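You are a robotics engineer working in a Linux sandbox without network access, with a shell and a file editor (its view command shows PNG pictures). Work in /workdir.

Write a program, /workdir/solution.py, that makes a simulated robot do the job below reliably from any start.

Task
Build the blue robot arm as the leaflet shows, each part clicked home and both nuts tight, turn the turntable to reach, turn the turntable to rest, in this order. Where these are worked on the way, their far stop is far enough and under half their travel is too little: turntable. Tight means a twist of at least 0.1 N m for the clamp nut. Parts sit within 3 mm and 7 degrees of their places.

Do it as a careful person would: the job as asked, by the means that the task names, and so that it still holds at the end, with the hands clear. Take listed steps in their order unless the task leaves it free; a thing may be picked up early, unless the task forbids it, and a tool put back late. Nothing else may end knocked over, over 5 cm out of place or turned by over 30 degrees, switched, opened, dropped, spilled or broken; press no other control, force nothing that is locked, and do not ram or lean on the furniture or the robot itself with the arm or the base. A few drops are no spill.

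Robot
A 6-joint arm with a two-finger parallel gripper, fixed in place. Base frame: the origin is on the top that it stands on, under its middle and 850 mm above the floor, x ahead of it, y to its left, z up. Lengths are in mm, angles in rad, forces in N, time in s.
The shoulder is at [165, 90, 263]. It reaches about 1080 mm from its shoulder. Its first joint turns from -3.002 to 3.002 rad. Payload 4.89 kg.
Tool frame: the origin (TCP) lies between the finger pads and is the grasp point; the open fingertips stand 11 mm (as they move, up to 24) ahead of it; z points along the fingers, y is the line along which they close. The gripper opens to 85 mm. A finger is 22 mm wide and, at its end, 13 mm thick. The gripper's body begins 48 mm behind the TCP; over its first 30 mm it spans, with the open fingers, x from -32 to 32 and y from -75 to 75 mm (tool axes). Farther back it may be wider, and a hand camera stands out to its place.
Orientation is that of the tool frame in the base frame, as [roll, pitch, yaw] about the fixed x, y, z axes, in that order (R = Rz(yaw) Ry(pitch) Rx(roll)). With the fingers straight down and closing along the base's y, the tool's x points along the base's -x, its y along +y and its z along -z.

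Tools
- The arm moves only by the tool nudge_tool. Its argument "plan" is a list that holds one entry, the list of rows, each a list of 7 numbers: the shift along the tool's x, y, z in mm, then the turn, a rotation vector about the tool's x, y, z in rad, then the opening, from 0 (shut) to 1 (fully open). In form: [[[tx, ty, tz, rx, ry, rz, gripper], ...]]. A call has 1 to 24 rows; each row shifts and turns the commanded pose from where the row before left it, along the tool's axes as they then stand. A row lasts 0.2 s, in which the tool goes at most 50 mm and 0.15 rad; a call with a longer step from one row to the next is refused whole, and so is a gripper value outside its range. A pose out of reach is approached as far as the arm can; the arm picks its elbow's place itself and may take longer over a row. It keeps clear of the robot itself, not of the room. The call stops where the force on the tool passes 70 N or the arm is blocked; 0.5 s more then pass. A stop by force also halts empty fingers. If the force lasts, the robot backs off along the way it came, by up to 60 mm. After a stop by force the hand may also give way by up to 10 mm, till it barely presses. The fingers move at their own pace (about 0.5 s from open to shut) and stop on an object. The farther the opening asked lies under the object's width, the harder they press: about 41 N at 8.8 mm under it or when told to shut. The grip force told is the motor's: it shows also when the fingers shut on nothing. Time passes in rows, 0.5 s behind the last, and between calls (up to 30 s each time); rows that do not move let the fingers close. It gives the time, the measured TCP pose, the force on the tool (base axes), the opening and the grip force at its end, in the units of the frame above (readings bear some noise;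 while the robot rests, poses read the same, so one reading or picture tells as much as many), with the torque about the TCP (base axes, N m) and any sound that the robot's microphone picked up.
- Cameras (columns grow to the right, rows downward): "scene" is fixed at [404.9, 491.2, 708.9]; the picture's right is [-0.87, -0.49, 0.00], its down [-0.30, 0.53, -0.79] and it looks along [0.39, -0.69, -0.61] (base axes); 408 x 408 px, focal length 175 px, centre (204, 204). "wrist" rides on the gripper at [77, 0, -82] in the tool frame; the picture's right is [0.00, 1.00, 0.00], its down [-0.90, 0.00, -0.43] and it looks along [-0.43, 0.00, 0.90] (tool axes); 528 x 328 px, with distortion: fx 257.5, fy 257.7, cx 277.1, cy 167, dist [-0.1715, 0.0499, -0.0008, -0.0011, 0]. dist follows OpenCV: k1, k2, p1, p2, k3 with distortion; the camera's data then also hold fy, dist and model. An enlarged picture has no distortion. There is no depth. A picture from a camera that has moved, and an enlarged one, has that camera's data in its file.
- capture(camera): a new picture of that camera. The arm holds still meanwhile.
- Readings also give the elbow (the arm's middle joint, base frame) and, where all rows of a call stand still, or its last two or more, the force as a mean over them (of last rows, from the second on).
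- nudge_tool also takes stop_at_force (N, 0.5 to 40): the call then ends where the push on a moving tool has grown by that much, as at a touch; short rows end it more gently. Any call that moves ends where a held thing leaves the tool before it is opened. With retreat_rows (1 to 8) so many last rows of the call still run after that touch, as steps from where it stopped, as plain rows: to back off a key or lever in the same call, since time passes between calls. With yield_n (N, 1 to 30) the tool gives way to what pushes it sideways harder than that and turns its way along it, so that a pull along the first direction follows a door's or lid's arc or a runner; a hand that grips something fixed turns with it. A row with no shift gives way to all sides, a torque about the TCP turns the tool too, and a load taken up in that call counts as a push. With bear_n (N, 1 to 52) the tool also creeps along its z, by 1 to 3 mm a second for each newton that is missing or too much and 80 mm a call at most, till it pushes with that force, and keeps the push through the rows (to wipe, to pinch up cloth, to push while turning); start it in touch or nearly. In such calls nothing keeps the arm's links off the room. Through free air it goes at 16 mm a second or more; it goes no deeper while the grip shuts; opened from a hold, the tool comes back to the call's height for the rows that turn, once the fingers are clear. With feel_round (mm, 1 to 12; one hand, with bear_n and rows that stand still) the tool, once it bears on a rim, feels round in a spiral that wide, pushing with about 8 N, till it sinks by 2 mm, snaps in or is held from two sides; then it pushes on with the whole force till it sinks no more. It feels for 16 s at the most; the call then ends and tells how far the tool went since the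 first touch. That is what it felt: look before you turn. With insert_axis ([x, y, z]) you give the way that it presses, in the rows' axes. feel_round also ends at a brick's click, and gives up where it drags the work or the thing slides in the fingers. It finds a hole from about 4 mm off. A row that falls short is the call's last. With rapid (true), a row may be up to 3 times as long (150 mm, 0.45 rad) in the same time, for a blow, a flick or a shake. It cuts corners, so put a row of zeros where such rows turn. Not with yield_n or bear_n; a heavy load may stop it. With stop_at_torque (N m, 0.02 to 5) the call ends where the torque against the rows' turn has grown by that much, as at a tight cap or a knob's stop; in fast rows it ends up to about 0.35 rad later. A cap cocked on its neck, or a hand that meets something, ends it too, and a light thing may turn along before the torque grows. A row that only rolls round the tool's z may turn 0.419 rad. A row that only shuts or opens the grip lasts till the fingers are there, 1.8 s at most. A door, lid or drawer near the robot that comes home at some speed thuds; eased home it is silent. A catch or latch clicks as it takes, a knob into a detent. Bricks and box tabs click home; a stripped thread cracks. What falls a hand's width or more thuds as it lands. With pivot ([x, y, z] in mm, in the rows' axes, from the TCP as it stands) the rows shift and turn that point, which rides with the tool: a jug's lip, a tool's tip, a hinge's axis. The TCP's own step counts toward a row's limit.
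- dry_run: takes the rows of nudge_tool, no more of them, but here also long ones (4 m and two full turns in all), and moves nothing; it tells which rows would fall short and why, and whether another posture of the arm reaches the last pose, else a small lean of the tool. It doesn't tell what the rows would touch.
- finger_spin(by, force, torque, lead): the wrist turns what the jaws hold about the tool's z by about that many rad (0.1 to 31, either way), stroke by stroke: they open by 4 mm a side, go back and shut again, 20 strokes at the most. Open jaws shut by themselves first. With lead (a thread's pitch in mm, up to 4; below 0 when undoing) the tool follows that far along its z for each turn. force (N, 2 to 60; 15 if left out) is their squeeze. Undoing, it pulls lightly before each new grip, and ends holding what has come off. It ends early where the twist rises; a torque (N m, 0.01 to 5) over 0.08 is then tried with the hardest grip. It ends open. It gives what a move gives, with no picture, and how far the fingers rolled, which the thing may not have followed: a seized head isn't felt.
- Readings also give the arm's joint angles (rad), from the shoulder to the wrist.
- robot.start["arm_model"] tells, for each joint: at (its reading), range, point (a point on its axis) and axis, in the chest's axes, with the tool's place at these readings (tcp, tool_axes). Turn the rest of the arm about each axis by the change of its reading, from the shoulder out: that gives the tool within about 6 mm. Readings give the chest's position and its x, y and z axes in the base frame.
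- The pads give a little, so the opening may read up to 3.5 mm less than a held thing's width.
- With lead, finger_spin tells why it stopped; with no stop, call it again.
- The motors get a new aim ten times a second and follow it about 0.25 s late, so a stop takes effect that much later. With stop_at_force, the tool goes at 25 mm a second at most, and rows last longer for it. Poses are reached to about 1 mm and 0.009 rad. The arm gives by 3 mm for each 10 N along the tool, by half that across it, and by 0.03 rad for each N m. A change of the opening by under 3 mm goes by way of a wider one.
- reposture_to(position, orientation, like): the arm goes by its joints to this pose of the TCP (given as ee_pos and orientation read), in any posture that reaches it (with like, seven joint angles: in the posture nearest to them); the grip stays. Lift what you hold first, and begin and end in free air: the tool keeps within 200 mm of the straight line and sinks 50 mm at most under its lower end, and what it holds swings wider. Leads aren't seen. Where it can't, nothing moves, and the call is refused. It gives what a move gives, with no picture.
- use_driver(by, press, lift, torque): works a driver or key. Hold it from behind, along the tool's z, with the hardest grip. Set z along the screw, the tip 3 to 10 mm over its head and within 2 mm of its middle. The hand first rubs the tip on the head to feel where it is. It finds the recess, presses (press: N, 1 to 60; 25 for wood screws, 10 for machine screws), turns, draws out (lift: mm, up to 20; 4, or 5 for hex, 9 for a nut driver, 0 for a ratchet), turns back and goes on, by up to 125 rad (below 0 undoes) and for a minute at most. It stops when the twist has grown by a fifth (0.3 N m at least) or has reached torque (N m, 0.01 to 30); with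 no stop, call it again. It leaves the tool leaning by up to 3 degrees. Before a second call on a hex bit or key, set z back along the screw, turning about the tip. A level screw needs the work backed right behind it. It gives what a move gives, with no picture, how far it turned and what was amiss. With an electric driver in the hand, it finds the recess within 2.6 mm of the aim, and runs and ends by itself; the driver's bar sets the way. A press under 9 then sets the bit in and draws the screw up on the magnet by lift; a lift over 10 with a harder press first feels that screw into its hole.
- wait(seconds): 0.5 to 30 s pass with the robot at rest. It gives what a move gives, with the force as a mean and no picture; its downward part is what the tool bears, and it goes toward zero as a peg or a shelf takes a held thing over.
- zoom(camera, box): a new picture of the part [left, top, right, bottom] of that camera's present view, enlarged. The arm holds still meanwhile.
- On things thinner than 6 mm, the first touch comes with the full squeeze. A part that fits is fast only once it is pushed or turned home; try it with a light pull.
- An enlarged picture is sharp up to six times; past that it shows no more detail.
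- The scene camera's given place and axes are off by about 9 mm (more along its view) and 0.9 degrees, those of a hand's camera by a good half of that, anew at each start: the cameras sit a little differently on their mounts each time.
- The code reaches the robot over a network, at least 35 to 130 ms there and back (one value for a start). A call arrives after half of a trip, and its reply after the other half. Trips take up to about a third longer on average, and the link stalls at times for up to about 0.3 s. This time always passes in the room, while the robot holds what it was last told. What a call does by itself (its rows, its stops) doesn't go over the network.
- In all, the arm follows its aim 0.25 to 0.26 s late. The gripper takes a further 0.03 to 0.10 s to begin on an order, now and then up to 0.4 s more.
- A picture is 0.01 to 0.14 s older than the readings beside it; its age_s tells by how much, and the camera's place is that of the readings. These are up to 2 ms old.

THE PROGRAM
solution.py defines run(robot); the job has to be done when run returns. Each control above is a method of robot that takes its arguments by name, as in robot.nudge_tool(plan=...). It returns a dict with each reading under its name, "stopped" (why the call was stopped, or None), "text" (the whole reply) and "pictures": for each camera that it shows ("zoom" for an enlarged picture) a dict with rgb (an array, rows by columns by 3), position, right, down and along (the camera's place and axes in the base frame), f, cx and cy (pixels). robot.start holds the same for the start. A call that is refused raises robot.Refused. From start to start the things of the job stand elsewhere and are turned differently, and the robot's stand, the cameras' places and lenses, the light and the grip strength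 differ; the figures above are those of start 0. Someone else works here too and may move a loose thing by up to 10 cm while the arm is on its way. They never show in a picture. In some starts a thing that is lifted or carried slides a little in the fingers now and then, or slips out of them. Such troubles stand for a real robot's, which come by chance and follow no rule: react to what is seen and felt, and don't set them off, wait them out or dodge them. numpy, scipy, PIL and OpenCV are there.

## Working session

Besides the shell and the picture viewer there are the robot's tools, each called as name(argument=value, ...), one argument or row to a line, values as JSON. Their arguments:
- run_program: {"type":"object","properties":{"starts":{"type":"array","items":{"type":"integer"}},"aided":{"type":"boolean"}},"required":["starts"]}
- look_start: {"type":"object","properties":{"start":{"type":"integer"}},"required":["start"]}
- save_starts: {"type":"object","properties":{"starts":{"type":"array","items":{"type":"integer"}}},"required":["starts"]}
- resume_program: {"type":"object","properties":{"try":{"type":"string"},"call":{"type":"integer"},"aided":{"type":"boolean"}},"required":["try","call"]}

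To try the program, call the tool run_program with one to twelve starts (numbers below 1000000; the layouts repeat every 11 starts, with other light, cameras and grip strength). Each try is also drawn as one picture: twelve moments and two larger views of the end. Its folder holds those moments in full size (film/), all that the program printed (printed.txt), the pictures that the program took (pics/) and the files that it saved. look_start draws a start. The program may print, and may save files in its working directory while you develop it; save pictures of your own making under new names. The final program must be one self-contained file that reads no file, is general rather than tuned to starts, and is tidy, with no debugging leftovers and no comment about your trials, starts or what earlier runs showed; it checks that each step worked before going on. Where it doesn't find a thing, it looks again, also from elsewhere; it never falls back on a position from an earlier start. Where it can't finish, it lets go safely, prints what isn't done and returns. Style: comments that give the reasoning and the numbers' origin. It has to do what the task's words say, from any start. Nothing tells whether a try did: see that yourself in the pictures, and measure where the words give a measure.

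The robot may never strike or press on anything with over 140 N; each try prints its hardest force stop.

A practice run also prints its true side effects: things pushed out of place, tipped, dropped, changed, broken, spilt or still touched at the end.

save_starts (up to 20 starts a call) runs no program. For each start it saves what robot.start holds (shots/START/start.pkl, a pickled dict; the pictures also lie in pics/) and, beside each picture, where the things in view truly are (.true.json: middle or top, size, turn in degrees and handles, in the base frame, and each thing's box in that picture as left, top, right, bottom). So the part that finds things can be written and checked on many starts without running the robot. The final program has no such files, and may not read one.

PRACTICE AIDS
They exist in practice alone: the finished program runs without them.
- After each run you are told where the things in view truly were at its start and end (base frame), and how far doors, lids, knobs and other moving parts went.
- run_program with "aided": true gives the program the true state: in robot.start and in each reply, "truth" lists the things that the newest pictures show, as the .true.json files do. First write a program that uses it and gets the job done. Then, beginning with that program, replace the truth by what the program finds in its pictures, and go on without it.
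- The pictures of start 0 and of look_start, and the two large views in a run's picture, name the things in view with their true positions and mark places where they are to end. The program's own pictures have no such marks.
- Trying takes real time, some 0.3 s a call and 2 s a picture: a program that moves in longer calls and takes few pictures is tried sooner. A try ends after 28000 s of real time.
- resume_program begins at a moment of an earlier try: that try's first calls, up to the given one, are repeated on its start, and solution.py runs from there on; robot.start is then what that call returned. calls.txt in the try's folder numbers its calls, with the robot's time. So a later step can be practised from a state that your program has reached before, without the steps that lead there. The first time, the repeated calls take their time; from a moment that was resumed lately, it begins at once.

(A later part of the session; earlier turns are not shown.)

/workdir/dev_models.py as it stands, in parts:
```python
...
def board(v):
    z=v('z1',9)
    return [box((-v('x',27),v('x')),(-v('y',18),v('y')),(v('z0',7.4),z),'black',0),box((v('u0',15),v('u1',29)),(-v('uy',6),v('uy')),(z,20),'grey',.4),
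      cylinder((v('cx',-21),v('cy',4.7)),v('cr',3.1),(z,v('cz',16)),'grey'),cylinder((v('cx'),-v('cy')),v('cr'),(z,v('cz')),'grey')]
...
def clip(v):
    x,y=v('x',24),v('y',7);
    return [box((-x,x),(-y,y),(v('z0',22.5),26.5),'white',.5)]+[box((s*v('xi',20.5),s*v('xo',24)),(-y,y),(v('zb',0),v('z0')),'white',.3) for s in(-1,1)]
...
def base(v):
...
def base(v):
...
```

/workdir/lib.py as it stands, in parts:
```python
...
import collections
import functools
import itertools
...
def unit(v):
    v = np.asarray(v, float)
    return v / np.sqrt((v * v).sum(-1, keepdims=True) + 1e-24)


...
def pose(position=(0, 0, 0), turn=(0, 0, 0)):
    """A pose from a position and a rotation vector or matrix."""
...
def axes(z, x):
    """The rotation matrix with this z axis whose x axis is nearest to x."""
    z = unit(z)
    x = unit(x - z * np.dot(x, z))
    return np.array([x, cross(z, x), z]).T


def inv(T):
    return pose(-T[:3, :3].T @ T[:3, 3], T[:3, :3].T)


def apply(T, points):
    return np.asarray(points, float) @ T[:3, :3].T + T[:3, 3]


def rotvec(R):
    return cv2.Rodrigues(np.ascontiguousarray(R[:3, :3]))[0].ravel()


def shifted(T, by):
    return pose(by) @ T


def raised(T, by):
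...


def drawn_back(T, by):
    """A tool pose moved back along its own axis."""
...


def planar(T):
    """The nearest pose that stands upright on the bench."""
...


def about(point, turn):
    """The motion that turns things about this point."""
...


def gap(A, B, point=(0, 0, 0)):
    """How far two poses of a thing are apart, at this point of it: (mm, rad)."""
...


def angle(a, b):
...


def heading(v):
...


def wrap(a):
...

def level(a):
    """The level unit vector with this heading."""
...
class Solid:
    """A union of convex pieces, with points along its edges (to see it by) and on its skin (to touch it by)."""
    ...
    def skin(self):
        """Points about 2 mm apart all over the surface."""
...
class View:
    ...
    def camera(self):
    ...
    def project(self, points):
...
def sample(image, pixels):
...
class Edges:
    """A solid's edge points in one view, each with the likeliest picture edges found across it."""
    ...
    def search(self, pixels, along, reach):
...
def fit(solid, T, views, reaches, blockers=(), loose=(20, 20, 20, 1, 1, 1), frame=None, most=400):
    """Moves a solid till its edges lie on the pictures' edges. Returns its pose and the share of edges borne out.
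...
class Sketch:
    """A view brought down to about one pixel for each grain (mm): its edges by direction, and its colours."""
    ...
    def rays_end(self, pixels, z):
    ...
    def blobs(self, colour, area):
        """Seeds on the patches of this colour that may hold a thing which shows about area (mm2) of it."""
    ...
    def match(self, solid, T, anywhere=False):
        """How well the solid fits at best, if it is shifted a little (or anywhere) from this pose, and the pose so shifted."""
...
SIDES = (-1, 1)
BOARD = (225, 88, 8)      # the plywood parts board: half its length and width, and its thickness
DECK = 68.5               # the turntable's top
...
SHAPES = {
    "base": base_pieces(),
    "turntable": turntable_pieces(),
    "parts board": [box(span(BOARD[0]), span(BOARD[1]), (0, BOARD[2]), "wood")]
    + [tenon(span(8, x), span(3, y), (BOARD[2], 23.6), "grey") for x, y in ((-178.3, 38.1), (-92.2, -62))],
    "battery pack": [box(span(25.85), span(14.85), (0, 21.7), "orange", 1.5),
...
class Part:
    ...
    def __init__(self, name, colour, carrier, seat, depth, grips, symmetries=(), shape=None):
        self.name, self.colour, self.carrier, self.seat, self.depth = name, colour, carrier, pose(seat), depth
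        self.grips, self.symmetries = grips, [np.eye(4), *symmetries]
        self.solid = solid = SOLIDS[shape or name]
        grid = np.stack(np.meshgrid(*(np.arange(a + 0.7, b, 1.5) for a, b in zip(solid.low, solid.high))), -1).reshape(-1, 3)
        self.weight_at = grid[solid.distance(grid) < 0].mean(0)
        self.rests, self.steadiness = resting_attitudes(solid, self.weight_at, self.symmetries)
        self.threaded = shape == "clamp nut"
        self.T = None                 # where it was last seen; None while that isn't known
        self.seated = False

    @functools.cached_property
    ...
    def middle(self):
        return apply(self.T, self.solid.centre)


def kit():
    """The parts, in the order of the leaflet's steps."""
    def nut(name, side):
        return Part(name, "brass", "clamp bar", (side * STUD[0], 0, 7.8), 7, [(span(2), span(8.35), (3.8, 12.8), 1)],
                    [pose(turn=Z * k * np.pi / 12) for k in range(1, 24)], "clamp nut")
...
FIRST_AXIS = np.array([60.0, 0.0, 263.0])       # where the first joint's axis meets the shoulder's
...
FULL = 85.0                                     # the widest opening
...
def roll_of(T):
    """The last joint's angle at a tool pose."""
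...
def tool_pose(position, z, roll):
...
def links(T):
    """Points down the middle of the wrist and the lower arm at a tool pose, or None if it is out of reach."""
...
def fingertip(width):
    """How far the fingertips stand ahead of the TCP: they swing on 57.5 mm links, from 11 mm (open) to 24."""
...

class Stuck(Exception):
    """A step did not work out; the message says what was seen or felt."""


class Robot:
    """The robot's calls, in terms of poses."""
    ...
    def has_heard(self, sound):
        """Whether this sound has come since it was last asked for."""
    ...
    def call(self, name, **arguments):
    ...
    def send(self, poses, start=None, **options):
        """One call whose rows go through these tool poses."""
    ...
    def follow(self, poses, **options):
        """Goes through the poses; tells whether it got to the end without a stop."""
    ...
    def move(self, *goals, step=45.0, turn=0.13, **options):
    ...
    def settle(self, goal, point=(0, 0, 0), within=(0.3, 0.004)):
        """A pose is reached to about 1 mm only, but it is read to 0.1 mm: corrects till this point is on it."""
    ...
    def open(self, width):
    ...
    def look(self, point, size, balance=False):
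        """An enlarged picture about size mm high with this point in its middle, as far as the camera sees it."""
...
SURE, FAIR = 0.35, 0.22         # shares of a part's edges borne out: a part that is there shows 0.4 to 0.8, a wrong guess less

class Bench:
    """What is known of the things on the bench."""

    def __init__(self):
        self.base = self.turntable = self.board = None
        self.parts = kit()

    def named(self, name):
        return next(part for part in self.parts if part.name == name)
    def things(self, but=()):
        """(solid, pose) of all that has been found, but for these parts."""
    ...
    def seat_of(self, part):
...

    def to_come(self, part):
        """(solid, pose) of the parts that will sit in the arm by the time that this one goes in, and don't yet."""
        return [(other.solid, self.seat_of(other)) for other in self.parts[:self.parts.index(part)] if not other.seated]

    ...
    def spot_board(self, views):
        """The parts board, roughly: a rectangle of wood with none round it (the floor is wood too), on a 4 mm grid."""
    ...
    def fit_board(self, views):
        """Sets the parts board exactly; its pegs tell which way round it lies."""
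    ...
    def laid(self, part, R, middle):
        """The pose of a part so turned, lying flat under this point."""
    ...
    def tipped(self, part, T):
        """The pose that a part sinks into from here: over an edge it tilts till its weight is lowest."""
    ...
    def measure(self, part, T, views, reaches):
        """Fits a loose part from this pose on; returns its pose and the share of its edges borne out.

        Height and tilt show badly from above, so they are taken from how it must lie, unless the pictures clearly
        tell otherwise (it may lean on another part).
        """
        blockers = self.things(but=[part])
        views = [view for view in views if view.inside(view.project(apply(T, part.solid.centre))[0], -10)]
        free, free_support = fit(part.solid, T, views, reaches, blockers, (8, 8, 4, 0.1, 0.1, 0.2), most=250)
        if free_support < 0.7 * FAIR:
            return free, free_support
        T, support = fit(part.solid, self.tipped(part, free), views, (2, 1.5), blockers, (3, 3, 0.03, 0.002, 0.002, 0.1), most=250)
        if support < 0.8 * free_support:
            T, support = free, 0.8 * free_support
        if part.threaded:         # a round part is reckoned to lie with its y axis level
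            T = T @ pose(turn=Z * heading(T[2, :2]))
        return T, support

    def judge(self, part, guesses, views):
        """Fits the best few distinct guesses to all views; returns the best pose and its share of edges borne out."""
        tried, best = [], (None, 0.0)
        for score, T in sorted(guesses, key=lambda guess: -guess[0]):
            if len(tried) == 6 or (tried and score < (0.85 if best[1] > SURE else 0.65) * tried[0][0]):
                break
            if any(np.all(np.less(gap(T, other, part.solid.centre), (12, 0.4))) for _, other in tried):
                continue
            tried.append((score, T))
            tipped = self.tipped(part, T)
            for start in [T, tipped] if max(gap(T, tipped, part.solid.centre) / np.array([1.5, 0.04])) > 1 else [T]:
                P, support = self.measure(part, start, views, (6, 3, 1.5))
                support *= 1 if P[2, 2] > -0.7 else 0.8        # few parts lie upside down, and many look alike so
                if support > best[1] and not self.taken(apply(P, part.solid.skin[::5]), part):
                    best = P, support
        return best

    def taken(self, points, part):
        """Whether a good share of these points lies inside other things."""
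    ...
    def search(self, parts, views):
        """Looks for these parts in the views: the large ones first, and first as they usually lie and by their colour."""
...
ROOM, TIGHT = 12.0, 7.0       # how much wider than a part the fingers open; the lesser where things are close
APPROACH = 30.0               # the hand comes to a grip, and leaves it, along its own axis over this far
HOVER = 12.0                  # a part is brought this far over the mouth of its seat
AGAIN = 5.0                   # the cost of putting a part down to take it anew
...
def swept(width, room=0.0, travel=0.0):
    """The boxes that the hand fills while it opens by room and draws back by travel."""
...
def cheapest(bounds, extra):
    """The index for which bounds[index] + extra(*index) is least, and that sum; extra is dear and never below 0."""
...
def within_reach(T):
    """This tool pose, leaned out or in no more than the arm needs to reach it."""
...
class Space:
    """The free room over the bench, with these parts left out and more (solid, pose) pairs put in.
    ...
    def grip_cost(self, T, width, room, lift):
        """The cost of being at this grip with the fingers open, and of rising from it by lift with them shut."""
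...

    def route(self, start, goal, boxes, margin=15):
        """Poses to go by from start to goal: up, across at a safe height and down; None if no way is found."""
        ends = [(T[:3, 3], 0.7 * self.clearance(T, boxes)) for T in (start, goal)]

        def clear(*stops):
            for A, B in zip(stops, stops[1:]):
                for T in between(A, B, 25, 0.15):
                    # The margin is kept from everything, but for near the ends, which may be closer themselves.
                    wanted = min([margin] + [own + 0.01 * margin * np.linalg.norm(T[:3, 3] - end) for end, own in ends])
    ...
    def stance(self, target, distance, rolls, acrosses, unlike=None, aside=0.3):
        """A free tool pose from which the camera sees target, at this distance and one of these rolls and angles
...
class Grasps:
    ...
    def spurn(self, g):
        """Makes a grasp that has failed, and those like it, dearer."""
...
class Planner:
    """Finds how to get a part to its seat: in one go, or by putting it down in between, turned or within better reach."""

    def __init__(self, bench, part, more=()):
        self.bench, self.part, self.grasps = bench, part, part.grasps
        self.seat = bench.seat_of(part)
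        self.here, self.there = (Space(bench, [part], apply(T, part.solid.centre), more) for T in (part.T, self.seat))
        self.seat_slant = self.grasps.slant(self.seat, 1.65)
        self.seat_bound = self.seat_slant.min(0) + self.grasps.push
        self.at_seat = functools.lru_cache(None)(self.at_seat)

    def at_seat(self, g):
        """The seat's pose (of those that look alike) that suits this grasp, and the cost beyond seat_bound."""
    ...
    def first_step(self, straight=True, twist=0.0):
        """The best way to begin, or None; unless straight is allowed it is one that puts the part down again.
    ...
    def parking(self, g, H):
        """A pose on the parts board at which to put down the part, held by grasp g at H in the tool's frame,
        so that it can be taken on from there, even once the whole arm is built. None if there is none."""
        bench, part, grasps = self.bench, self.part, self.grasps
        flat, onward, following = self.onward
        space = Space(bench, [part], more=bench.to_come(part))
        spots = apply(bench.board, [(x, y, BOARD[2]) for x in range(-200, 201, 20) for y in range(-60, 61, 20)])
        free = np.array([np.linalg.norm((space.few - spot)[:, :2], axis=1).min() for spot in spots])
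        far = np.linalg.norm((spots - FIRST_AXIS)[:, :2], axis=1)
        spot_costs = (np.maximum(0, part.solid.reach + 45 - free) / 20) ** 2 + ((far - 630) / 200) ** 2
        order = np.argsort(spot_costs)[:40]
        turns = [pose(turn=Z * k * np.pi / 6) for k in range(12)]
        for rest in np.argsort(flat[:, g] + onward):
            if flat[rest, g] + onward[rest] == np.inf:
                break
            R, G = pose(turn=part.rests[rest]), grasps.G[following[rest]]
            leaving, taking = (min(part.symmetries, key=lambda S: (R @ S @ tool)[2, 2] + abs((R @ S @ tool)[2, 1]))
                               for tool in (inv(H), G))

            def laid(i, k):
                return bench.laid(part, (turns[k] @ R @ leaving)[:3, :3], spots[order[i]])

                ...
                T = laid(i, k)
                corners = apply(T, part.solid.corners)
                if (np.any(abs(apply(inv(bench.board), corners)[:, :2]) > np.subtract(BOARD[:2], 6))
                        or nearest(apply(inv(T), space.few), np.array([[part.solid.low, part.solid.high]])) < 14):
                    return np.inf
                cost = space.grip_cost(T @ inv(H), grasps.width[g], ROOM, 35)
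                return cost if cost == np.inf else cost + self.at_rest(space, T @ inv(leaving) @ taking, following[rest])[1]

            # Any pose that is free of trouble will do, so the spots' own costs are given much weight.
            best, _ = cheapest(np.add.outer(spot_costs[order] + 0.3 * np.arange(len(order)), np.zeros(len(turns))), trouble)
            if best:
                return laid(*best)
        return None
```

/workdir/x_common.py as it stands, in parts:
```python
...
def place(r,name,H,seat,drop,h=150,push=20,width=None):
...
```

```bash
cd /workdir; python3 - <<'E'
p='/workdir/src/f_bench.py'; s=open(p).read()
s=s.replace('''        if part.threaded:         # a round''','''        if part.threaded and abs(T[2, 2]) < 0.99:         # a round''')
s=s.replace('''    def judge(''','''    def examine(self, part, views):
        """Measures a part in close views. From afar most parts look much the same turned end for end, so that is tried too."""
        T, support = self.measure(part, part.T, views, (5, 2.5, 1.5))
        best = T, support * likelihood(T)
        for axis in (X, Y, Z):
            turn = about(part.solid.centre, np.pi * axis)
            if support > 0.7 * FAIR and not any(np.allclose(turn[:3, :3], S[:3, :3]) for S in part.symmetries):
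                twin, share = self.measure(part, self.tipped(part, T @ turn), views, (4, 2, 1.5))
                best = max(best, (twin, 0.97 * share * likelihood(twin)), key=lambda entry: entry[1])
        T, support = best
        if part.name == "battery pack":
            over = T @ about(part.solid.centre, np.pi * X)
            T = over if printed(over, views) > printed(T, views) else T
        return T, support / likelihood(best[0])

    def judge(''')
s=s.replace('''                support *= 1 if P[2, 2] > -0.7 else 0.8        # few parts lie upside down, and many look alike so
''','''                support *= likelihood(P)
''')
s=s.replace('''            if any(np.all(np.less(gap(T, other, part.solid.centre), (12, 0.4))) for _, other in tried):
''','''            if (any(np.all(np.less(gap(T, other, part.solid.centre), (12, 0.4))) for _, other in tried)
                    or any(np.linalg.norm(apply(T, part.solid.centre) - spot) < 15 for spot in part.not_at)):
''')
s=s.replace('''class Bench:''','''def likelihood(T):
    """Few parts lie upside down, and many would look much the same if they did."""
    return 1.0 if T[2, 2] > -0.7 else 0.8


def printed(T, views):
    """Only its print tells the battery's top from its bottom: 1 if the views show print on the top at this pose,
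    -1 if they show none, 0 if they don't show that face."""
    face = apply(T, [(x, y, 21.7) for x in np.arange(-16, 14, 0.5) for y in np.arange(-8, 8, 0.5)])
    shades = [np.percentile(sample(view.rgb, view.project(face)[0][None])[0, :, 0], (3, 60)) for view in views
              if angle(view.camera[:3, 3] - face[0], T[:3, 2]) < 1.2]
    return 0 if not shades else 1 if min(dark / usual for dark, usual in shades) < 0.85 else -1


class Bench:''')
s=s.replace('''    def to_come(''','''    def loose(self):
        return [part for part in self.parts if not part.seated]

    def built(self):
        """The base and the turntable, each with all that sits on it, as two solids."""
        groups = [list(SHAPES["base"]), list(SHAPES["turntable"])]
        for part in self.parts:
            if part.seated:
                on_table = part.carrier != "base"
                T = inv(self.turntable if on_table else self.base) @ self.seat_of(part)
                groups[on_table] += [piece.moved(T) for piece in part.solid.pieces]
        return [Solid(pieces) for pieces in groups]

    def set_stand(self, base, turntable):
        self.base, self.turntable = planar(base), planar(turntable)
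        for part in self.parts:
            if part.seated:
                part.T = self.seat_of(part)

    @property
    def turned(self):
        """The turntable's angle from REST."""
        return wrap(heading(self.turntable[:3, 0]) - heading(self.base[:3, 0]))

    def track(self, views, base, reaches=(3, 1.5, 1), blockers=()):
        """Follows the turntable, and if asked the base, in new views: neither is fixed, so any push may move them.

        Returns the share of edges borne out; if that is too small, nothing is changed.
        """
        lower, upper = self.built()
        B, T, slack = self.base, self.turntable, reaches[0] / 3
        if base:
            B, support = fit(lower, B, views, reaches, [*blockers, (upper, T)], (slack, slack, 0.02, 2e-4, 2e-4, 0.01 * slack), most=900)
            T = B @ inv(self.base) @ T
        if base != "only":
            T, support = fit(upper, T, views, reaches, [*blockers, (lower, B)], (slack, slack, 0.02, 2e-4, 2e-4, 0.04 * slack), T, 1200)
            B = B if base else shifted(B, T[:3, 3] - B[:3, 3])
        if support > FAIR:
            self.set_stand(B, T)
        return support

    def sits(self, part, views, blockers=()):
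        """Whether the views show a part in its seat; a part that they hardly show is taken to be there."""
        seat, blockers = self.seat_of(part), self.things(but=[part]) + list(blockers)
        if sum(len(Edges(part.solid, seat, view, 1, blockers, 400).points) for view in views) < 30:
            return True
        held, support = fit(part.solid, seat, views, (2, 1), blockers, (0.5, 0.5, 0.1, 0.01, 0.01, 0.01))
        free, other = fit(part.solid, seat, views, (5, 2.5, 1), blockers, (2, 2, 3, 0.1, 0.1, 0.1))
        off = gap(free, held, part.solid.centre)[0] > 2.5 or angle(free[:3, 2], Z) > 0.1
        return support > 0.7 * FAIR and not (off and other > 1.25 * support)

    def to_come(''')
open(p,'w').write(s)
p='/workdir/src/d_kit.py'; s=open(p).read()
s=s.replace('''        self.seated = False
''','''        self.not_at = []              # where it seemed to be from afar, and was not
        self.seated = False
''').replace('''        self.threaded = shape == "clamp nut"
''','''        self.threaded = shape == "clamp nut"
        self.clicks = not name.startswith("clamp")
''').replace('''        return apply(self.T, self.solid.centre)
''','''        return apply(self.T, self.solid.centre)

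    @property
    def size(self):
        """The height of a picture that holds all of it."""
        return 2 * self.solid.reach + 22
''')
open(p,'w').write(s)
p='/workdir/src/e_arm.py'; s=open(p).read()
s=s.replace('''class Stuck(Exception):
    """A step did not work out; the message says what was seen or felt."""
''','''class Setback(Exception):
    """A step did not work out, and may be tried anew; the message says what was seen or felt."""


class Stuck(Exception):
    """The job cannot be finished; the message says why."""
''')
open(p,'w').write(s)
E
cat > src/h_job.py <<'E'
# ---------------------------------------------------------------- the job

REACH = np.radians(120)       # the turntable's mark and far stop; REST is its other stop, at 0
PITCH = 0.8                   # of the M5 studs
NUT_TORQUE = 0.2              # N m: twice what counts as tight


class Job:
    def __init__(self, robot):
        self.arm, self.bench = Robot(robot), Bench()
        self.held = self.H = self.grip = None     # the part in the hand, its pose in the tool's frame, and the grasp's number
        self.reached = self.rested = False

    # ------------------------------------------------------------ moving

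    def check_hold(self):
        part = self.held
        if part and (self.arm.width < part.grasps.width[self.grip] - 5 or "left the tool" in (self.arm.stopped or "")):
            part.T, self.held = self.bench.laid(part, (self.arm.T @ self.H)[:3, :3], self.arm.T[:3, 3]), None
            raise Setback("it slipped out of the fingers")

    def travel(self, goal):
        """Goes to a tool pose by a free way."""
        arm = self.arm
        if self.held:
            corners = apply(self.H, self.held.solid.corners)
            boxes = np.vstack([swept(round(arm.width)), [[corners.min(0), corners.max(0)]]])
        else:
            boxes = swept(round(min(arm.width, arm.aim)), round(abs(arm.width - arm.aim)))
        stops = Space(self.bench, [self.held], arm.T[:3, 3]).route(arm.T, goal, boxes)
        if stops is None:
            raise Setback("no free way was found")
        for stop in stops:
            arrived = arm.move(stop)
            self.check_hold()
            if not arrived:
                raise Setback(f"the arm stopped on its way: {arm.stopped}")

    def visit(self, target, distance, rolls=(0,), acrosses=(0,), **wishes):
        """Brings the camera before a point; tells whether there is a free place for it."""
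        T = Space(self.bench).stance(target, distance, rolls, acrosses, **wishes)
        if T is not None:
            self.arm.aim = FULL
            self.travel(T)
        return T is not None

    # ------------------------------------------------------------ looking

    def close_looks(self, target, size, distance=210):
        """Two views of a point along sight lines that lie well apart."""
        views, sight = [], None
        for _ in range(2):
            if any(self.visit(target, far, (0, 1.5, -1.5), (0, 0.45, -0.45), unlike=sight) for far in (distance, 1.5 * distance)):
                views.append(self.arm.look(target, size))
                sight = target - views[-1].camera[:3, 3]
        if not views:
            raise Setback("the camera cannot be brought there")
        return views

    def find_base(self):
        """Finds the base by its blue turntable, from high over the bench ahead, then to either side."""
        arm, stand = self.arm, Solid(SHAPES["base"] + SHAPES["turntable"])
        arm.move(within_reach(raised(arm.T, max(0, 400 - arm.T[2, 3]))))
        for bearing in (0, -0.5, 0.5, -1, 1):
            outward = level(bearing)
            arm.move(tool_pose(FIRST_AXIS + 520 * outward + 250 * Z, 0.45 * outward - Z, 0))
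            sketch = Sketch(arm.look(FIRST_AXIS + 720 * outward - 263 * Z, 2000, balance=True), 2.5)
            spots = [sketch.rays_end(seed, DECK) for seed in sketch.blobs("blue", 6000)]
            best = None, FAIR
            for spot in [spot for spot in spots if np.linalg.norm(spot - FIRST_AXIS) < 1200][:4]:
                view = arm.look(spot, 260, balance=True)
                sketch = Sketch(view, 1.5)
                guesses = [sketch.match(stand, planar(pose(sketch.rays_end(seed, DECK), turn * Z)))
                           for seed in sketch.blobs("blue", 7000) for turn in np.arange(0, 2 * np.pi, 0.06)]
                if guesses:
                    T = max(guesses, key=lambda guess: guess[0])[1]
                    best = max(best, fit(stand, T, [view], (6, 3, 1.5), loose=(9, 9, 6, 0.015, 0.015, 0.1)), key=lambda entry: entry[1])
            if best[0] is not None:
                self.bench.set_stand(best[0], best[0])
                if self.calibrate(stand):
                    return
        raise Stuck("the base was not found")

    def calibrate(self, stand):
        """The camera sits up to a centimetre off its told place. Views of the base that differ in distance, in roll
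        and in where it lies in the picture tell that from the base's own place."""
        target, views = self.bench.base[:3, 3] + 60 * Z, []
        for distance, roll, across in ((400, 0, 0), (270, 0, 0.55), (180, 0, 0), (270, 1.6, -0.5), (220, -1.6, 0), (270, -1.6, 0.5)):
            if self.visit(target, distance, (roll,), (across,)):
                views.append(self.arm.look(target, 140))
        if len(views) < 4:
            return False
        T, support = calibrate(stand, self.bench.base, views)
        self.bench.set_stand(T, T)
        return support > FAIR

    def bring_base_near(self):
        """The nuts are spun with the hand upright, which the arm can do to 915 mm from its first axis. A base that
        stands too far off for that is slid nearer by its servo cradle (48 mm wide), though less than 5 cm."""
        arm, bench = self.arm, self.bench
        first = bench.base[:3, 3]
        inward = (FIRST_AXIS - first) * (1, 1, 0)
        way = min(44, np.linalg.norm(inward) - 845)
        if way < 20:
            return
        grips = [within_reach(bench.turntable @ pose((0, -3, 70.7 + fingertip(48)), axes(-Z, side * Y))) for side in SIDES]
        grip = min(grips, key=lambda T: abs(roll_of(T) + 0.5))
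        arm.aim = 48 + ROOM
        self.travel(within_reach(raised(grip, 35)))
        if arm.move(grip, step=5, stop_at_force=6) or gap(arm.T, grip)[0] < 2:
            arm.open(0)
            start, goal = arm.T, shifted(arm.T, way * unit(inward))
            for _ in range(3):        # the arm gives by some mm under the 12 N that it takes
                if gap(arm.T, goal)[0] < 2 or not arm.move(goal, step=3, stop_at_force=30):
                    break
            moved = (arm.T[:3, 3] - start[:3, 3]) * (1, 1, 0)
            bench.set_stand(shifted(bench.base, moved), shifted(bench.turntable, moved))
        self.let_go(48 + ROOM)
        if bench.track(self.close_looks(bench.base[:3, 3] + 40 * Z, 200, 280), True, (12, 6, 3, 1.5)) < FAIR:
            raise Stuck("the base was not seen again after sliding it nearer")

    def find_board(self):
        """The parts lie on and round a plywood board before the base."""
        bench, views = self.bench, []
        for x in (-180, -420, 120):
            if self.visit(apply(bench.base, (x, -200, 0)), 620):
                views.append(self.arm.look(apply(bench.base, (x, -200, 0)), 2000))
                score, T = bench.spot_board(views)
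                if score > 0.6:
                    bench.board = T
                    return
        raise Stuck("the parts board was not found")

    def tiles(self, rings):
        """Views 230 x 370 mm large that overlap along the board: first of the board itself, then of what is round it."""
        bench, views = self.bench, []
        spots = [[(x, 0, 0) for x in range(-340, 341, 170)] + [(x, 0, 0.4) for x in range(255, -256, -170)],
                 [(x, y, 0) for y in (-190, 190) for x in range(-425, 426, 170)] + [(510, 0, 0), (-510, 0, 0)]]
        for x, y, across in itertools.chain(*spots[:rings]):
            target = apply(bench.board, (x, y, 0))
            if self.visit(target, 400, acrosses=(across,)):
                views.append(self.arm.look(target, 230))
        return views

    def survey(self, views):
        """Brings what is known of the loose parts up to date with these views."""
        bench = self.bench
        for part in bench.loose():
            if part.T is not None and any(view.inside(view.project(part.middle)[0], 25) for view in views):
                T, support = bench.measure(part, part.T, views, (4, 2, 1.5))
                part.T = T if support > FAIR else None
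        bench.search([part for part in bench.loose() if part.T is None], views)

    def locate(self, part):
        """Measures a part from close by. If it isn't where it was, it is sought round there, then farther and farther."""
        bench, last = self.bench, None if part.T is None else part.middle
        for rings in (None, 0, 1, 2, 2):
            if rings is not None:
                part.T = None
                if rings or last is not None:
                    self.survey(self.tiles(rings) if rings else self.close_looks(last * (1, 1, 0), 270, 330))
            if part.T is None:
                continue
            seemed = part.middle
            views = self.close_looks(seemed, part.size)
            part.T, support = bench.examine(part, views)
            if support < SURE:
                T = part.T
                if bench.search([part], views)[part] > 1.1 * support:
                    T, support = bench.examine(part, views)
                part.T = T
            if support > 0.8 * SURE:
                return views if np.linalg.norm(part.middle - seemed) < 12 else self.locate(part)
            if rings is not None:
                part.not_at.append(seemed)
        part.T = None
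        raise Stuck(f"the {part.name} was not found")

    def regard(self, view):
        """Sees whether the held part has slid or swung between the pads, and if so, where it is now."""
        arm, part = self.arm, self.held
        pads = arm.T @ pose(Z * (fingertip(arm.width) - 4))
        T, blockers = arm.T @ self.H, []
        _, kept = fit(part.solid, T, [view], (1.5, 1), blockers, (0.25, 0.25, 0.25, 0.004, 0.004, 0.004), pads)
        slips = [(0, 0)] if kept > SURE else itertools.product((0, 4, 9), (0, -0.2, 0.2, -0.45, 0.45))
        down = -Z + pads[2, 1] * pads[:3, 1]
        P, support = max((fit(part.solid, shifted(about(pads[:3, 3], turn * pads[:3, 1]) @ T, far * down), [view], (4, 2, 1),
                              blockers, (3, 0.3, 3, 0.01, 0.15, 0.01), pads) for far, turn in slips), key=lambda entry: entry[1])
        if support > 1.15 * kept and support > FAIR:
            self.H = inv(arm.T) @ P
        return max(support, kept)

    def inspect(self):
        """Looks over all that has been built; what has come off counts as loose again. Tells whether all sits."""
        bench, fine = self.bench, True
        for carriers, low in ((("base", "turntable", "clamp bar"), True), (None, False)):
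            parts = [part for part in bench.parts if part.seated and (part.carrier in carriers if low else part.T[2, 3] > 90
                                                                      and not part.threaded)]
            if not parts:
                continue
            corners = np.vstack([apply(part.T, part.solid.corners) for part in parts])
            views = self.close_looks((corners.min(0) + corners.max(0)) / 2, 0.7 * np.linalg.norm(np.ptp(corners, axis=0)) + 30, 300)
            bench.track(views, low, (10, 5, 2.5, 1.2))
            for part in parts:
                carrier = part.carrier in ("base", "turntable") or bench.named(part.carrier).seated
                if not (carrier and bench.sits(part, views)):
                    part.seated = fine = False
        return fine

    # ------------------------------------------------------------ handling

    def take(self, part, step, views):
        """Grips a part as planned, after a last look from right before it."""
        arm, bench, grasps = self.arm, self.bench, part.grasps
        G, width = grasps.G[step.g], grasps.width[step.g]
        arm.aim = min(FULL, width + step.room)
        self.travel(drawn_back(step.T @ G, APPROACH))
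        view = arm.look(part.middle, part.size)
        blockers = bench.things(but=[part])
        T, support = fit(part.solid, part.T, [view], (4, 2, 1.5), blockers, (4, 4, 0.05, 0.004, 0.004, 0.1))
        if support < 0.6 * FAIR or gap(T, part.T, part.solid.centre)[0] > 3 or (gap(T, part.T)[1] > 0.08 and not part.threaded):
            raise Setback("it no longer lies where it did")
        T, _ = fit(part.solid, part.T, views + [view], (1.5, 1), blockers, (1, 1, 0.05, 0.004, 0.004, 1e-3 if part.threaded else 0.03))
        part.T = T @ inv(part.T) @ step.T
        goal = part.T @ G
        arm.settle(drawn_back(goal, 20), within=(0.6, 0.008))
        if arm.move(goal, step=4, stop_at_force=6) and gap(arm.T, goal)[0] > 0.7:
            arm.move(goal, stop_at_force=6)
        if gap(arm.T, goal)[0] > 2.5:
            arm.move(drawn_back(goal, APPROACH), step=10)
            raise Setback("the fingers met something on their way to it")
        arm.open(0)
        if not -4.5 < arm.width - width < 3:
            shut = arm.width
            self.let_go(width + step.room)
            raise Setback(f"the fingers shut to {shut:.0f} mm on it, not to {width:.0f}")
        # The pads centre and align the part; only its place between them is left as it was.
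        off = inv(arm.T) @ goal
        self.held, self.grip, self.H = part, step.g, pose(off[:3, 3] * (1, 0, 1), rotvec(off) * Y) @ inv(G)
        if step.twist:
            self.let_go(width + ROOM)
        else:
            arm.move(raised(arm.T, 35), step=10)
            self.check_hold()

    def let_go(self, opening):
        arm = self.arm
        if self.held:
            self.held.T, self.held = arm.T @ self.H, None
        arm.open(min(FULL, opening))
        arm.move(within_reach(drawn_back(arm.T, APPROACH)), step=8)

    def park(self, planner):
        """Puts the held part down on the board."""
        arm, part = self.arm, self.held
        for _ in range(3):
            H, T = self.H, planner.parking(self.grip, self.H)
            if T is None:
                raise Setback("there is no room to put it down")
            self.travel(raised(T @ inv(H), 20))
            self.regard(arm.look(apply(arm.T @ H, part.solid.centre), part.size))
            if np.all(np.less(gap(H, self.H, part.solid.centre), (2, 0.05))):
                break
        self.lower(20 + 4)

    def lower(self, by):
        """Lowers the held part till it touches, by this much at most, and lets it go."""
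        arm, width = self.arm, self.held.grasps.width[self.grip]
        arm.move(raised(arm.T, -by), step=2.5, stop_at_force=3)
        self.let_go(width + ROOM)

    def insert(self, planner):
        """Brings the held part over its seat, lines it up by one picture of both, and puts it home."""
        arm, bench, part = self.arm, self.bench, self.held
        way_round, width = inv(planner.seat) @ planner.at_seat(self.grip)[0], part.grasps.width[self.grip]

        def goal(height):
            return raised(bench.seat_of(part) @ way_round @ inv(self.H), height)

        for _ in range(4):
            self.travel(goal(part.depth + HOVER))
            aim = goal(0)
            view = arm.look(bench.seat_of(part)[:3, 3] + (part.depth + 10) * Z, max(110, part.size + 20))
            self.regard(view)
            support = bench.track([view], "only" if part.carrier == "base" else False, blockers=[(part.solid, arm.T @ self.H)])
            if support < FAIR:
                bench.track([view], "only" if part.carrier == "base" else False, (12, 6, 3, 1.5), [(part.solid, arm.T @ self.H)])
            if np.any(np.greater(gap(aim, goal(0)), (3, 0.06))):
                if Space(bench, [part], goal(0)[:3, 3]).grip_cost(goal(0), width, TIGHT, part.depth + 3) == np.inf:
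                    raise Setback("it has slid in the fingers so that they would be in the way")
                continue
            arm.settle(goal(part.depth + 3), self.H[:3, 3], (0.35, 0.006))
            self.check_hold()
            if self.screw_on() if part.threaded else self.press_home():
                self.let_go(width + TIGHT)
                part.T, part.seated = bench.seat_of(part), True
                if not bench.sits(part, [arm.look(part.middle, part.size)]) and not self.inspect():
                    raise Setback("it is not seen in its seat")
                return
            arm.move(raised(arm.T, part.depth + 6 - self.height()), step=3, stop_at_force=12)
            self.check_hold()
        raise Setback("it did not go into its seat")

    def height(self):
        """Of the held part over its seat."""
        return (self.arm.T @ self.H)[2, 3] - self.bench.seat_of(self.held)[2, 3]

    def bear(self, force, **options):
        """Pushes straight down with this force."""
        self.arm.send([self.arm.T] * 3, bear_n=force, insert_axis=[float(v) for v in -self.arm.T[2, :3]], **options)
        self.check_hold()

    def press_home(self):
        """Lowers the held part to a touch, then feels it in and pushes till it clicks. Tells whether it is home."""
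        arm, part = self.arm, self.held
        overhang = np.linalg.norm((self.bench.seat_of(part) - self.bench.turntable)[:2, 3]) > 60 and part.carrier != "base"
        arm.has_heard("snap")
        touched = not arm.move(raised(arm.T, -self.height() - 4), step=1.5 if overhang else 2.5, stop_at_force=4)
        self.check_hold()
        # Out on the forearm, more than 12 N could tip the base, which weighs little more than that.
        for force in (6, 9, 12) if overhang else (10, 15, 22):
            if arm.has_heard("snap") or (not part.clicks and touched and self.height() < 1.5):
                return True
            if not touched or self.height() < -5:
                return False
            self.bear(force, feel_round=2)
        return arm.has_heard("snap") or (not part.clicks and self.height() < 1.5)

    def screw_on(self):
        """Sets the held nut on its stud and spins it down, clockwise from above, till it is tight."""
        arm = self.arm
        # The thread takes it 4.4 mm over the bar; on the stud's end it would stand 6.2 mm over it.
        touched = not arm.move(raised(arm.T, 1.5 - self.height()), step=1.5, stop_at_force=3)
        self.check_hold()
        if not touched:
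            return False
        if self.height() > 5.6:
            self.bear(5, feel_round=2)
        part, width = self.held, self.held.grasps.width[self.grip]
        part.T, self.held = arm.T @ self.H, None      # from here on the fingers keep letting go of it
        for _ in range(6):                            # it takes 6 turns, and a call makes 2
            text = arm.call("finger_spin", by=31, force=15, torque=NUT_TORQUE, lead=PITCH)["text"]
            if "rose to the torque" in text:
                return True
        self.let_go(width + ROOM)
        raise Setback("it did not come tight")

    # ------------------------------------------------------------ building

    def plan(self, part, straight=True):
        """A planner and its first step for a part; the step is None if there is no way."""
        planner = Planner(self.bench, part)
        steps = (planner.first_step(straight, twist) for twist in (0, 0.35, -0.35, 0.7, -0.7))
        return planner, next(filter(None, steps), None)

    def handle(self, part, straight=True):
        """Takes a part one step on: into its seat, if that is allowed and can be done in one go."""
        views = self.locate(part)
        planner, step = self.plan(part, straight)
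        if step is None:
            return self.make_room(part)
        try:
            self.take(part, step, views)
            if self.held and step.straight:
                self.insert(planner)
            elif self.held:
                self.park(planner)
        except Setback as setback:
            if "no longer lies" not in str(setback):
                part.grasps.spurn(step.g)
            raise

    def make_room(self, part):
        """Moves the nearest loose part that can be moved away from one that cannot be taken."""
        def distance(other):
            return other.solid.distance(apply(inv(other.T) @ part.T, part.solid.skin[::9])).min()

        for other in sorted((other for other in self.bench.loose() if other is not part and other.T is not None), key=distance):
            if distance(other) < 40 and self.plan(other, False)[1]:
                return self.handle(other, False)
        raise Setback("no grip on it was found")

    def next_part(self):
        """The part to handle next and whether it is to go into its seat. Before the forearm reaches out over the
        bench, the parts that would then be hard to get at are moved."""
        part, *later = self.bench.loose()
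        if part.name == "forearm":
            for other in later:
                if other.T is not None and not other.cleared:
                    other.cleared = True
                    step = Planner(self.bench, other, self.bench.to_come(other), later[:later.index(other)] + [part]).first_step()
                    if (step is None or step.cost > AGAIN + 4) and apply(inv(self.bench.base), other.middle)[0] < 40:
                        return other, False
        return part, True

    def recover(self):
        """After a setback: gets the hand empty and free, and what is known up to date."""
        arm, part = self.arm, self.held
        if part:
            try:
                self.park(Planner(self.bench, part))
            except Setback:
                self.put_aside()
        elif arm.aim < arm.width:
            arm.open(min(FULL, arm.width + TIGHT))
        if arm.has_heard("pop"):
            self.inspect()

    def put_aside(self):
        """Sets the held part down as it hangs, on the emptiest spot of the board."""
        if self.held:
            arm, part = self.arm, self.held
            spot = Space(self.bench, [part]).spots(part)[0]
            self.travel(within_reach(pose(spot + 150 * Z, arm.T[:3, :3])))
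            self.lower(apply(arm.T @ self.H, part.solid.corners)[:, 2].min() - BOARD[2] + 3)

    def build(self):
        tries = collections.Counter()
        while self.bench.loose() or not self.inspect():
            part, straight = self.next_part()
            tries[part] += 1
            if tries[part] > 14:
                raise Stuck(f"the {part.name} could not be put in")
            try:
                self.handle(part, straight)
                if self.arm.has_heard("pop"):
                    self.inspect()
            except Setback as setback:
                print(f"{part.name}: {setback}")
                with contextlib.suppress(Setback):
                    self.recover()

    # ------------------------------------------------------------ the turntable

    def astride(self, turned, lean, side):
        """The tool pose with the fingers on either side of the forearm's beam, 12 mm down, at this turntable angle."""
        bench = self.bench
        beam = bench.base @ pose(turn=turned * Z) @ inv(bench.turntable) @ bench.named("forearm").T
        z = unit(np.tan(lean) * unit((bench.base[:3, 3] - FIRST_AXIS) * (1, 1, 0)) - Z)
        return pose(apply(beam, (-56, 0, 10)) - z * fingertip(22), axes(z, side * beam[:3, 0]))

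    def turn_to(self, goal):
        """Leads the built arm round to one of its stops between loose fingers, which put no twist on its joints."""
        arm, bench = self.arm, self.bench
        start, way = bench.turned, 1 if goal else -1
        for lean, side in itertools.product(np.arange(0, 0.6, 0.1), SIDES):
            poses = [self.astride(turned, lean, side) for turned in np.linspace(-0.25, REACH + 0.25, 14)]
            if (all(links(T) is not None and links(drawn_back(T, APPROACH)) is not None for T in poses)
                    and abs(np.diff([roll_of(T) for T in poses])).max() < 1):
                break
        else:
            raise Stuck("the forearm cannot be reached all the way round")
        arm.aim = 22
        self.travel(drawn_back(self.astride(start, lean, side), APPROACH))
        if arm.move(self.astride(start, lean, side), step=3, stop_at_force=4):
            # The beam lags the fingers by about 0.07 rad. The last stretch goes at 3 mm a second, so as to touch gently.
            near = goal - way * 0.08
            if way * (near - start) > 0:
                arm.follow([self.astride(a, lean, side) for a in np.linspace(start, near, 2 + int(abs(near - start) / 0.04))], stop_at_force=7)
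            else:
                near = start
            if not arm.stopped:
                arm.follow([self.astride(a, lean, side) for a in np.arange(near, goal + way * 0.2, way * 0.007)], stop_at_force=4)
            arm.move(self.astride(goal, lean, side), step=2)
            bench.set_stand(bench.base, bench.base @ pose(turn=goal * Z))
        arm.move(drawn_back(arm.T, APPROACH), step=8)
        views = self.close_looks(apply(bench.turntable, (-60, 0, 120)), 300, 380)
        bench.track(views, True, (12, 6, 3, 1.5))
        return abs(bench.turned - goal) < 0.03

    def do(self):
        self.find_base()
        self.bring_base_near()
        self.find_board()
        views = self.tiles(1)
        self.bench.fit_board(views)
        self.survey(views)
        del views
        self.build()
        self.reached = any(self.turn_to(REACH) for _ in range(3))
        self.rested = any(self.turn_to(0) for _ in range(3))

    def finish(self):
        """Leaves the hand empty, open and clear of the work, and tells what is not done."""
        with contextlib.suppress(Setback):
            self.put_aside()
        if self.bench.base is not None and not self.held:
            with contextlib.suppress(Setback):
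                self.visit(apply(self.bench.base, (-220, -220, 0)), 420)
        undone = ([f"the {part.name} is not in" for part in self.bench.loose()]
                  + ["the turntable was not turned to REACH"] * (not self.reached)
                  + ["the turntable was not turned back to REST"] * (not self.rested))
        print("Not done: " + "; ".join(undone) + "." if undone else "The arm is built, and was turned to REACH and back to REST.")


def run(robot):
    job = Job(robot)
    try:
        job.do()
    except (Stuck, Setback, robot.Refused) as trouble:
        print(f"Giving up: {trouble}.")
    job.finish()
E
python3 - <<'E'
p='/workdir/src/a_head.py'; s=open(p).read().replace("import functools","import contextlib\nimport functools"); open(p,'w').write(s)
p='/workdir/src/d_kit.py'; s=open(p).read().replace("        self.seated = False\n","        self.seated = self.cleared = False\n"); open(p,'w').write(s)
p='/workdir/src/g_plan.py'; s=open(p).read()
s=s.replace("def __init__(self, bench, part, more=()):","def __init__(self, bench, part, more=(), gone=()):")
s=s.replace("(Space(bench, [part], apply(T, part.solid.centre), more) for T","(Space(bench, [part, *gone], apply(T, part.solid.centre), more) for T")
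a=s.index("        spots = apply(bench.board"); b=s.index("        turns = [pose(turn=Z * k")
s=s[:a]+"        spots = space.spots(part)[:40]\n"+s[b:]
s=s.replace("spots[order[i]]","spots[i]").replace('''            # Any pose that is free of trouble will do, so the spots' own costs are given much weight.
            best, _ = cheapest(np.add.outer(spot_costs[order] + 0.3 * np.arange(len(order)), np.zeros(len(turns))), trouble)''','''            best, _ = cheapest(np.add.outer(0.3 * np.arange(len(spots)), np.zeros(len(turns))), trouble)''')
s=s.replace('''    def route(self''','''    def spots(self, part):
        """Points on the parts board to put a part down at: the emptiest first, and those in easy reach."""
        spots = apply(self.bench.board, [(x, y, BOARD[2]) for x in range(-200, 201, 20) for y in range(-60, 61, 20)])
        free = np.array([np.linalg.norm((self.few - spot)[:, :2], axis=1).min() for spot in spots])
        far = np.linalg.norm((spots - FIRST_AXIS)[:, :2], axis=1)
        inside = (BOARD[:2] - abs(apply(inv(self.bench.board), spots)[:, :2])).min(1)
        return spots[np.argsort((np.maximum(0, part.solid.reach + 45 - free) / 20) ** 2 + ((far - 630) / 200) ** 2
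                                + (np.maximum(0, part.solid.reach + 25 - inside) / 20) ** 2)]

    def route(self''')
open(p,'w').write(s)
E
cat > x_log.py <<'E'


# ======== dev logging
import time,pickle,os,traceback
np.set_printoptions(suppress=True,precision=1,linewidth=250)
LOGF=open('log.txt','w',buffering=1); T00=time.time(); JOB=[None]; NV=[0]
def L(*a): print('%4.0f'%(JOB[0].arm.reply['time'] if JOB[0] else 0),*a,file=LOGF)
def show(T): return '%s%s'%(T[:3,3],Rotation.from_matrix(T[:3,:3]).as_euler('xyz',degrees=True))
def wrapm(cls,name,before=None,after=None):
    f=getattr(cls,name)
    def g(self,*a,**k):
        c=before(self,*a,**k) if before else None
        r=f(self,*a,**k)
        if after: after(self,r,c,*a,**k)
        return r
    setattr(cls,name,g)
def overlay(view,items,tag):
    im=(255*np.clip(view.rgb[...,::-1]*.85,0,1)**.6).astype(np.uint8).copy()
    for solid,T in items:
        e=Edges(solid,T,view,1,[i for i in items if i[0] is not solid],500)
        if len(e.points):
            for p,s in zip(view.project(apply(T,e.points))[0],e.support(T)): cv2.circle(im,tuple(int(k) for k in p*16),12,(0,255,255) if s>.3 else (255,0,255),-1,cv2.LINE_AA,4)
    NV[0]+=1; cv2.putText(im,'%d %s'%(NV[0],tag),(3,14),0,.5,(0,0,255),1); cv2.imwrite('o%03d.jpg'%NV[0],im); return 'o%d'%NV[0]
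STD=('time','ee_pos','orientation','wrist_force','ft_torque','width','grasp_force','joint angles','elbow',"joints allow a turn about the tool's z of",'chest position','chest axes')
def a_call(s,r,c,name,**k):
    extra=[l[:110].replace('the force on the tool changed by as much as was asked','force').split('; the commanded')[0] for l in r['text'].split('\n') if l.split(':')[0] not in STD and l and not l.startswith('mean force')]
    j=JOB[0]
    if extra or 'bear_n' in k:
        L('    ',name[:6],{a:b for a,b in k.items() if a in('bear_n','stop_at_force')},('h=%.1f'%j.height() if j.held else s.T[:3,3]),'F',s.force,'w%.1f'%s.width,extra)
wrapm(Robot,'call',after=a_call)
wrapm(Job,'calibrate',after=lambda s,r,c,*a:L('calibrated',r,show(s.bench.base),s.arm.mount[:3,3],rotvec(s.arm.mount)*1000))
wrapm(Job,'handle',before=lambda s,p,straight=True:L('==',p.name,'' if straight else 'ASIDE','rt %.0f cpu %.0f'%(time.time()-T00,time.process_time())))
wrapm(Bench,'search',after=lambda s,r,c,parts,views:L('  search',len(views),{p.name[:9]:round(float(v),2) for p,v in r.items()}))
wrapm(Bench,'examine',before=lambda s,p,v:p.T,after=lambda s,r,c,p,v:L('  examine %.2f'%r[1],show(r[0]),'moved %.1f %.2f'%gap(c,r[0],p.solid.centre),[overlay(w,[(p.solid,r[0])],p.name) for w in v]))
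wrapm(Bench,'track',before=lambda s,*a,**k:s.turntable,after=lambda s,r,c,v,*a,**k:L('  track %.2f'%r,show(inv(c)@s.turntable),'angle %.1f'%np.degrees(s.turned),[overlay(w,list(zip(s.built(),(s.base,s.turntable)))+([(JOB[0].held.solid,JOB[0].arm.T@JOB[0].H)] if JOB[0].held else []),'track') for w in v]))
def a_sits(s,r,c,p,v,*a):
    seat=s.seat_of(p); bl=s.things(but=[p]); T,sup=fit(p.solid,seat,v,(2,1),bl,(.5,.5,.1,.01,.01,.01)); F,o=fit(p.solid,seat,v,(5,2.5,1),bl,(2,2,3,.1,.1,.1))
    L('  sits',p.name,r,'%.2f %.2f'%(sup,o),show(inv(seat)@F),[overlay(w,[(p.solid,T)],'sits') for w in v] if not r or len(v)==1 else '')
wrapm(Bench,'sits',after=a_sits)
def b_take(s,p,st,v):
    gr=p.grasps; G=gr.G[st.g]; T=st.T@G; w=gr.width[st.g]
    L('  take w%.1f+%d tip%s dir%s lean %.0f roll %.1f cost %.1f'%(w,st.room,apply(G,Z*fingertip(w)).round(0),G[:3,2]+0,np.degrees(angle(T[:3,2],-Z)),roll_of(T),st.cost),'seat' if st.straight else 'PARK','twist %.2f'%st.twist if st.twist else '')
wrapm(Job,'take',before=b_take,after=lambda s,r,c,p,st,v:L('  holds w%.1f'%s.arm.width,show(s.H@p.grasps.G[st.g])))
def b_regard(s,view):
    p=s.held; pads=s.arm.T@pose(Z*(fingertip(s.arm.width)-4)); T=s.arm.T@s.H
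    _,kept=fit(p.solid,T,[view],(1.5,1),[],(.25,.25,.25,.004,.004,.004),pads); P,sup=fit(p.solid,T,[view],(4,2,1),[],(3,.3,3,.01,.15,.01),pads)
    return s.H,'kept %.2f free %.2f %s'%(kept,sup,show(inv(pads)@P@inv(T)@pads))
wrapm(Job,'regard',before=b_regard,after=lambda s,r,c,v:L('  regard',c[1],'' if c[0] is s.H else 'SLIP %.2f '%r+show(s.H@inv(c[0]))))
wrapm(Job,'press_home',after=lambda s,r,c:L('  home',r,show(inv(s.bench.seat_of(s.held))@s.arm.T@s.H)))
wrapm(Job,'turn_to',after=lambda s,r,c,g:L('turned',r,'%.1f'%np.degrees(s.bench.turned)))
def dump(j,name): pickle.dump(dict(base=j.bench.base,turntable=j.bench.turntable,board=j.bench.board,parts=[(p.T,p.seated) for p in j.bench.parts],T=j.arm.T,H=j.H,held=j.held and j.held.name,width=j.arm.width),open(name,'wb'))
_init=Setback.__init__
def _si(s,*a): _init(s,*a); L('  SETBACK',*a); dump(JOB[0],'state%04d.pkl'%JOB[0].arm.reply['time'])
Setback.__init__=_si
def run(robot):
    job=JOB[0]=Job(robot)
    try: job.do()
    except (Stuck,Setback,robot.Refused) as t: print('Giving up',t); L('GIVING UP',traceback.format_exc())
    except Exception: print('CRASH',traceback.format_exc()[-600:]); L('CRASH',traceback.format_exc()); return
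    job.finish(); L('END rt %.0f cpu %.0f'%(time.time()-T00,time.process_time()))
E
./mk.sh x_log.py; python3 -c "exec(open('lib.py').read())"
```

```text
(no output)
```

run_program(
  starts=[0],
)

```text
start 0: the program ran to its end; ended at 1297 s after 604 calls; force stops 0; side effects: none; picture: runs/017_start0/film.png
truly, at the start (base frame, mm): robot arm base middle [885.0, 205.0, 31.0], turned 0.0 degrees; clamp bar middle [700.0, 71.0, 12.0], turned -3.0 degrees; control board middle [996.0, 20.0, 10.0], turned -62.0 degrees; battery pack middle [919.0, -79.0, 19.0], turned 81.0 degrees; shoulder servo middle [604.0, 106.0, 24.0], turned -144.0 degrees; clamp nut middle [1074.0, -26.0, 7.0], turned -64.0 degrees; clamp nut middle [541.0, 5.0, 15.0], turned 59.0 degrees; upper arm middle [486.0, 73.0, 25.0], turned 153.0 degrees; elbow servo middle [601.0, -9.0, 26.0], turned -5.0 degrees; servo clip middle [467.0, -48.0, 17.0], turned 9.0 degrees; forearm middle [661.0, -100.0, 20.0], turned 179.0 degrees; claw plate middle [812.0, 56.0, 19.0], turned 3.0 degrees; claw servo middle [707.0, 113.0, 15.0], turned -156.0 degrees; claw finger middle [809.0, -78.0, 14.0], turned 131.0 degrees; claw finger middle [744.0, -17.0, 14.0], turned -4.0 degrees; turntable middle [869.0, 208.0, 68.0], turned to 0.0 degrees (shut 0.0, open 120.0)
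truly, at the end (base frame, mm): robot arm base middle [884.0, 205.0, 31.0], turned 0.0 degrees; clamp bar middle [868.0, 221.0, 93.0], turned 0.0 degrees; control board middle [967.0, 184.0, 26.0], turned 1.0 degrees; battery pack middle [966.0, 238.0, 22.0], turned 0.0 degrees; shoulder servo middle [868.0, 207.0, 88.0], turned 0.0 degrees; clamp nut middle [902.0, 221.0, 104.0], turned -158.0 degrees; clamp nut middle [834.0, 221.0, 104.0], turned 43.0 degrees; upper arm middle [848.0, 198.0, 145.0], turned 0.0 degrees; elbow servo middle [846.0, 193.0, 209.0], turned 0.0 degrees; servo clip middle [846.0, 207.0, 199.0], turned 180.0 degrees; forearm middle [788.0, 175.0, 228.0], turned 0.0 degrees; claw plate middle [711.0, 176.0, 242.0], turned -1.0 degrees; claw servo middle [711.0, 176.0, 251.0], turned -1.0 degrees; claw finger middle [659.0, 194.0, 242.0], turned -1.0 degrees; claw finger middle [659.0, 159.0, 242.0], turned 0.0 degrees; turntable middle [868.0, 208.0, 68.0], turned to 0.0 degrees (shut 0.0, open 120.0)
truly, parts that move: turntable turns from 0 (shut) to 120 (open) degrees: 0 at the start, 0 to 120 on the way, 0 at the end
shoulder servo: it slipped out of the fingers
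elbow servo: it slipped out of the fingers
The arm is built, and was turned to REACH and back to REST.
```

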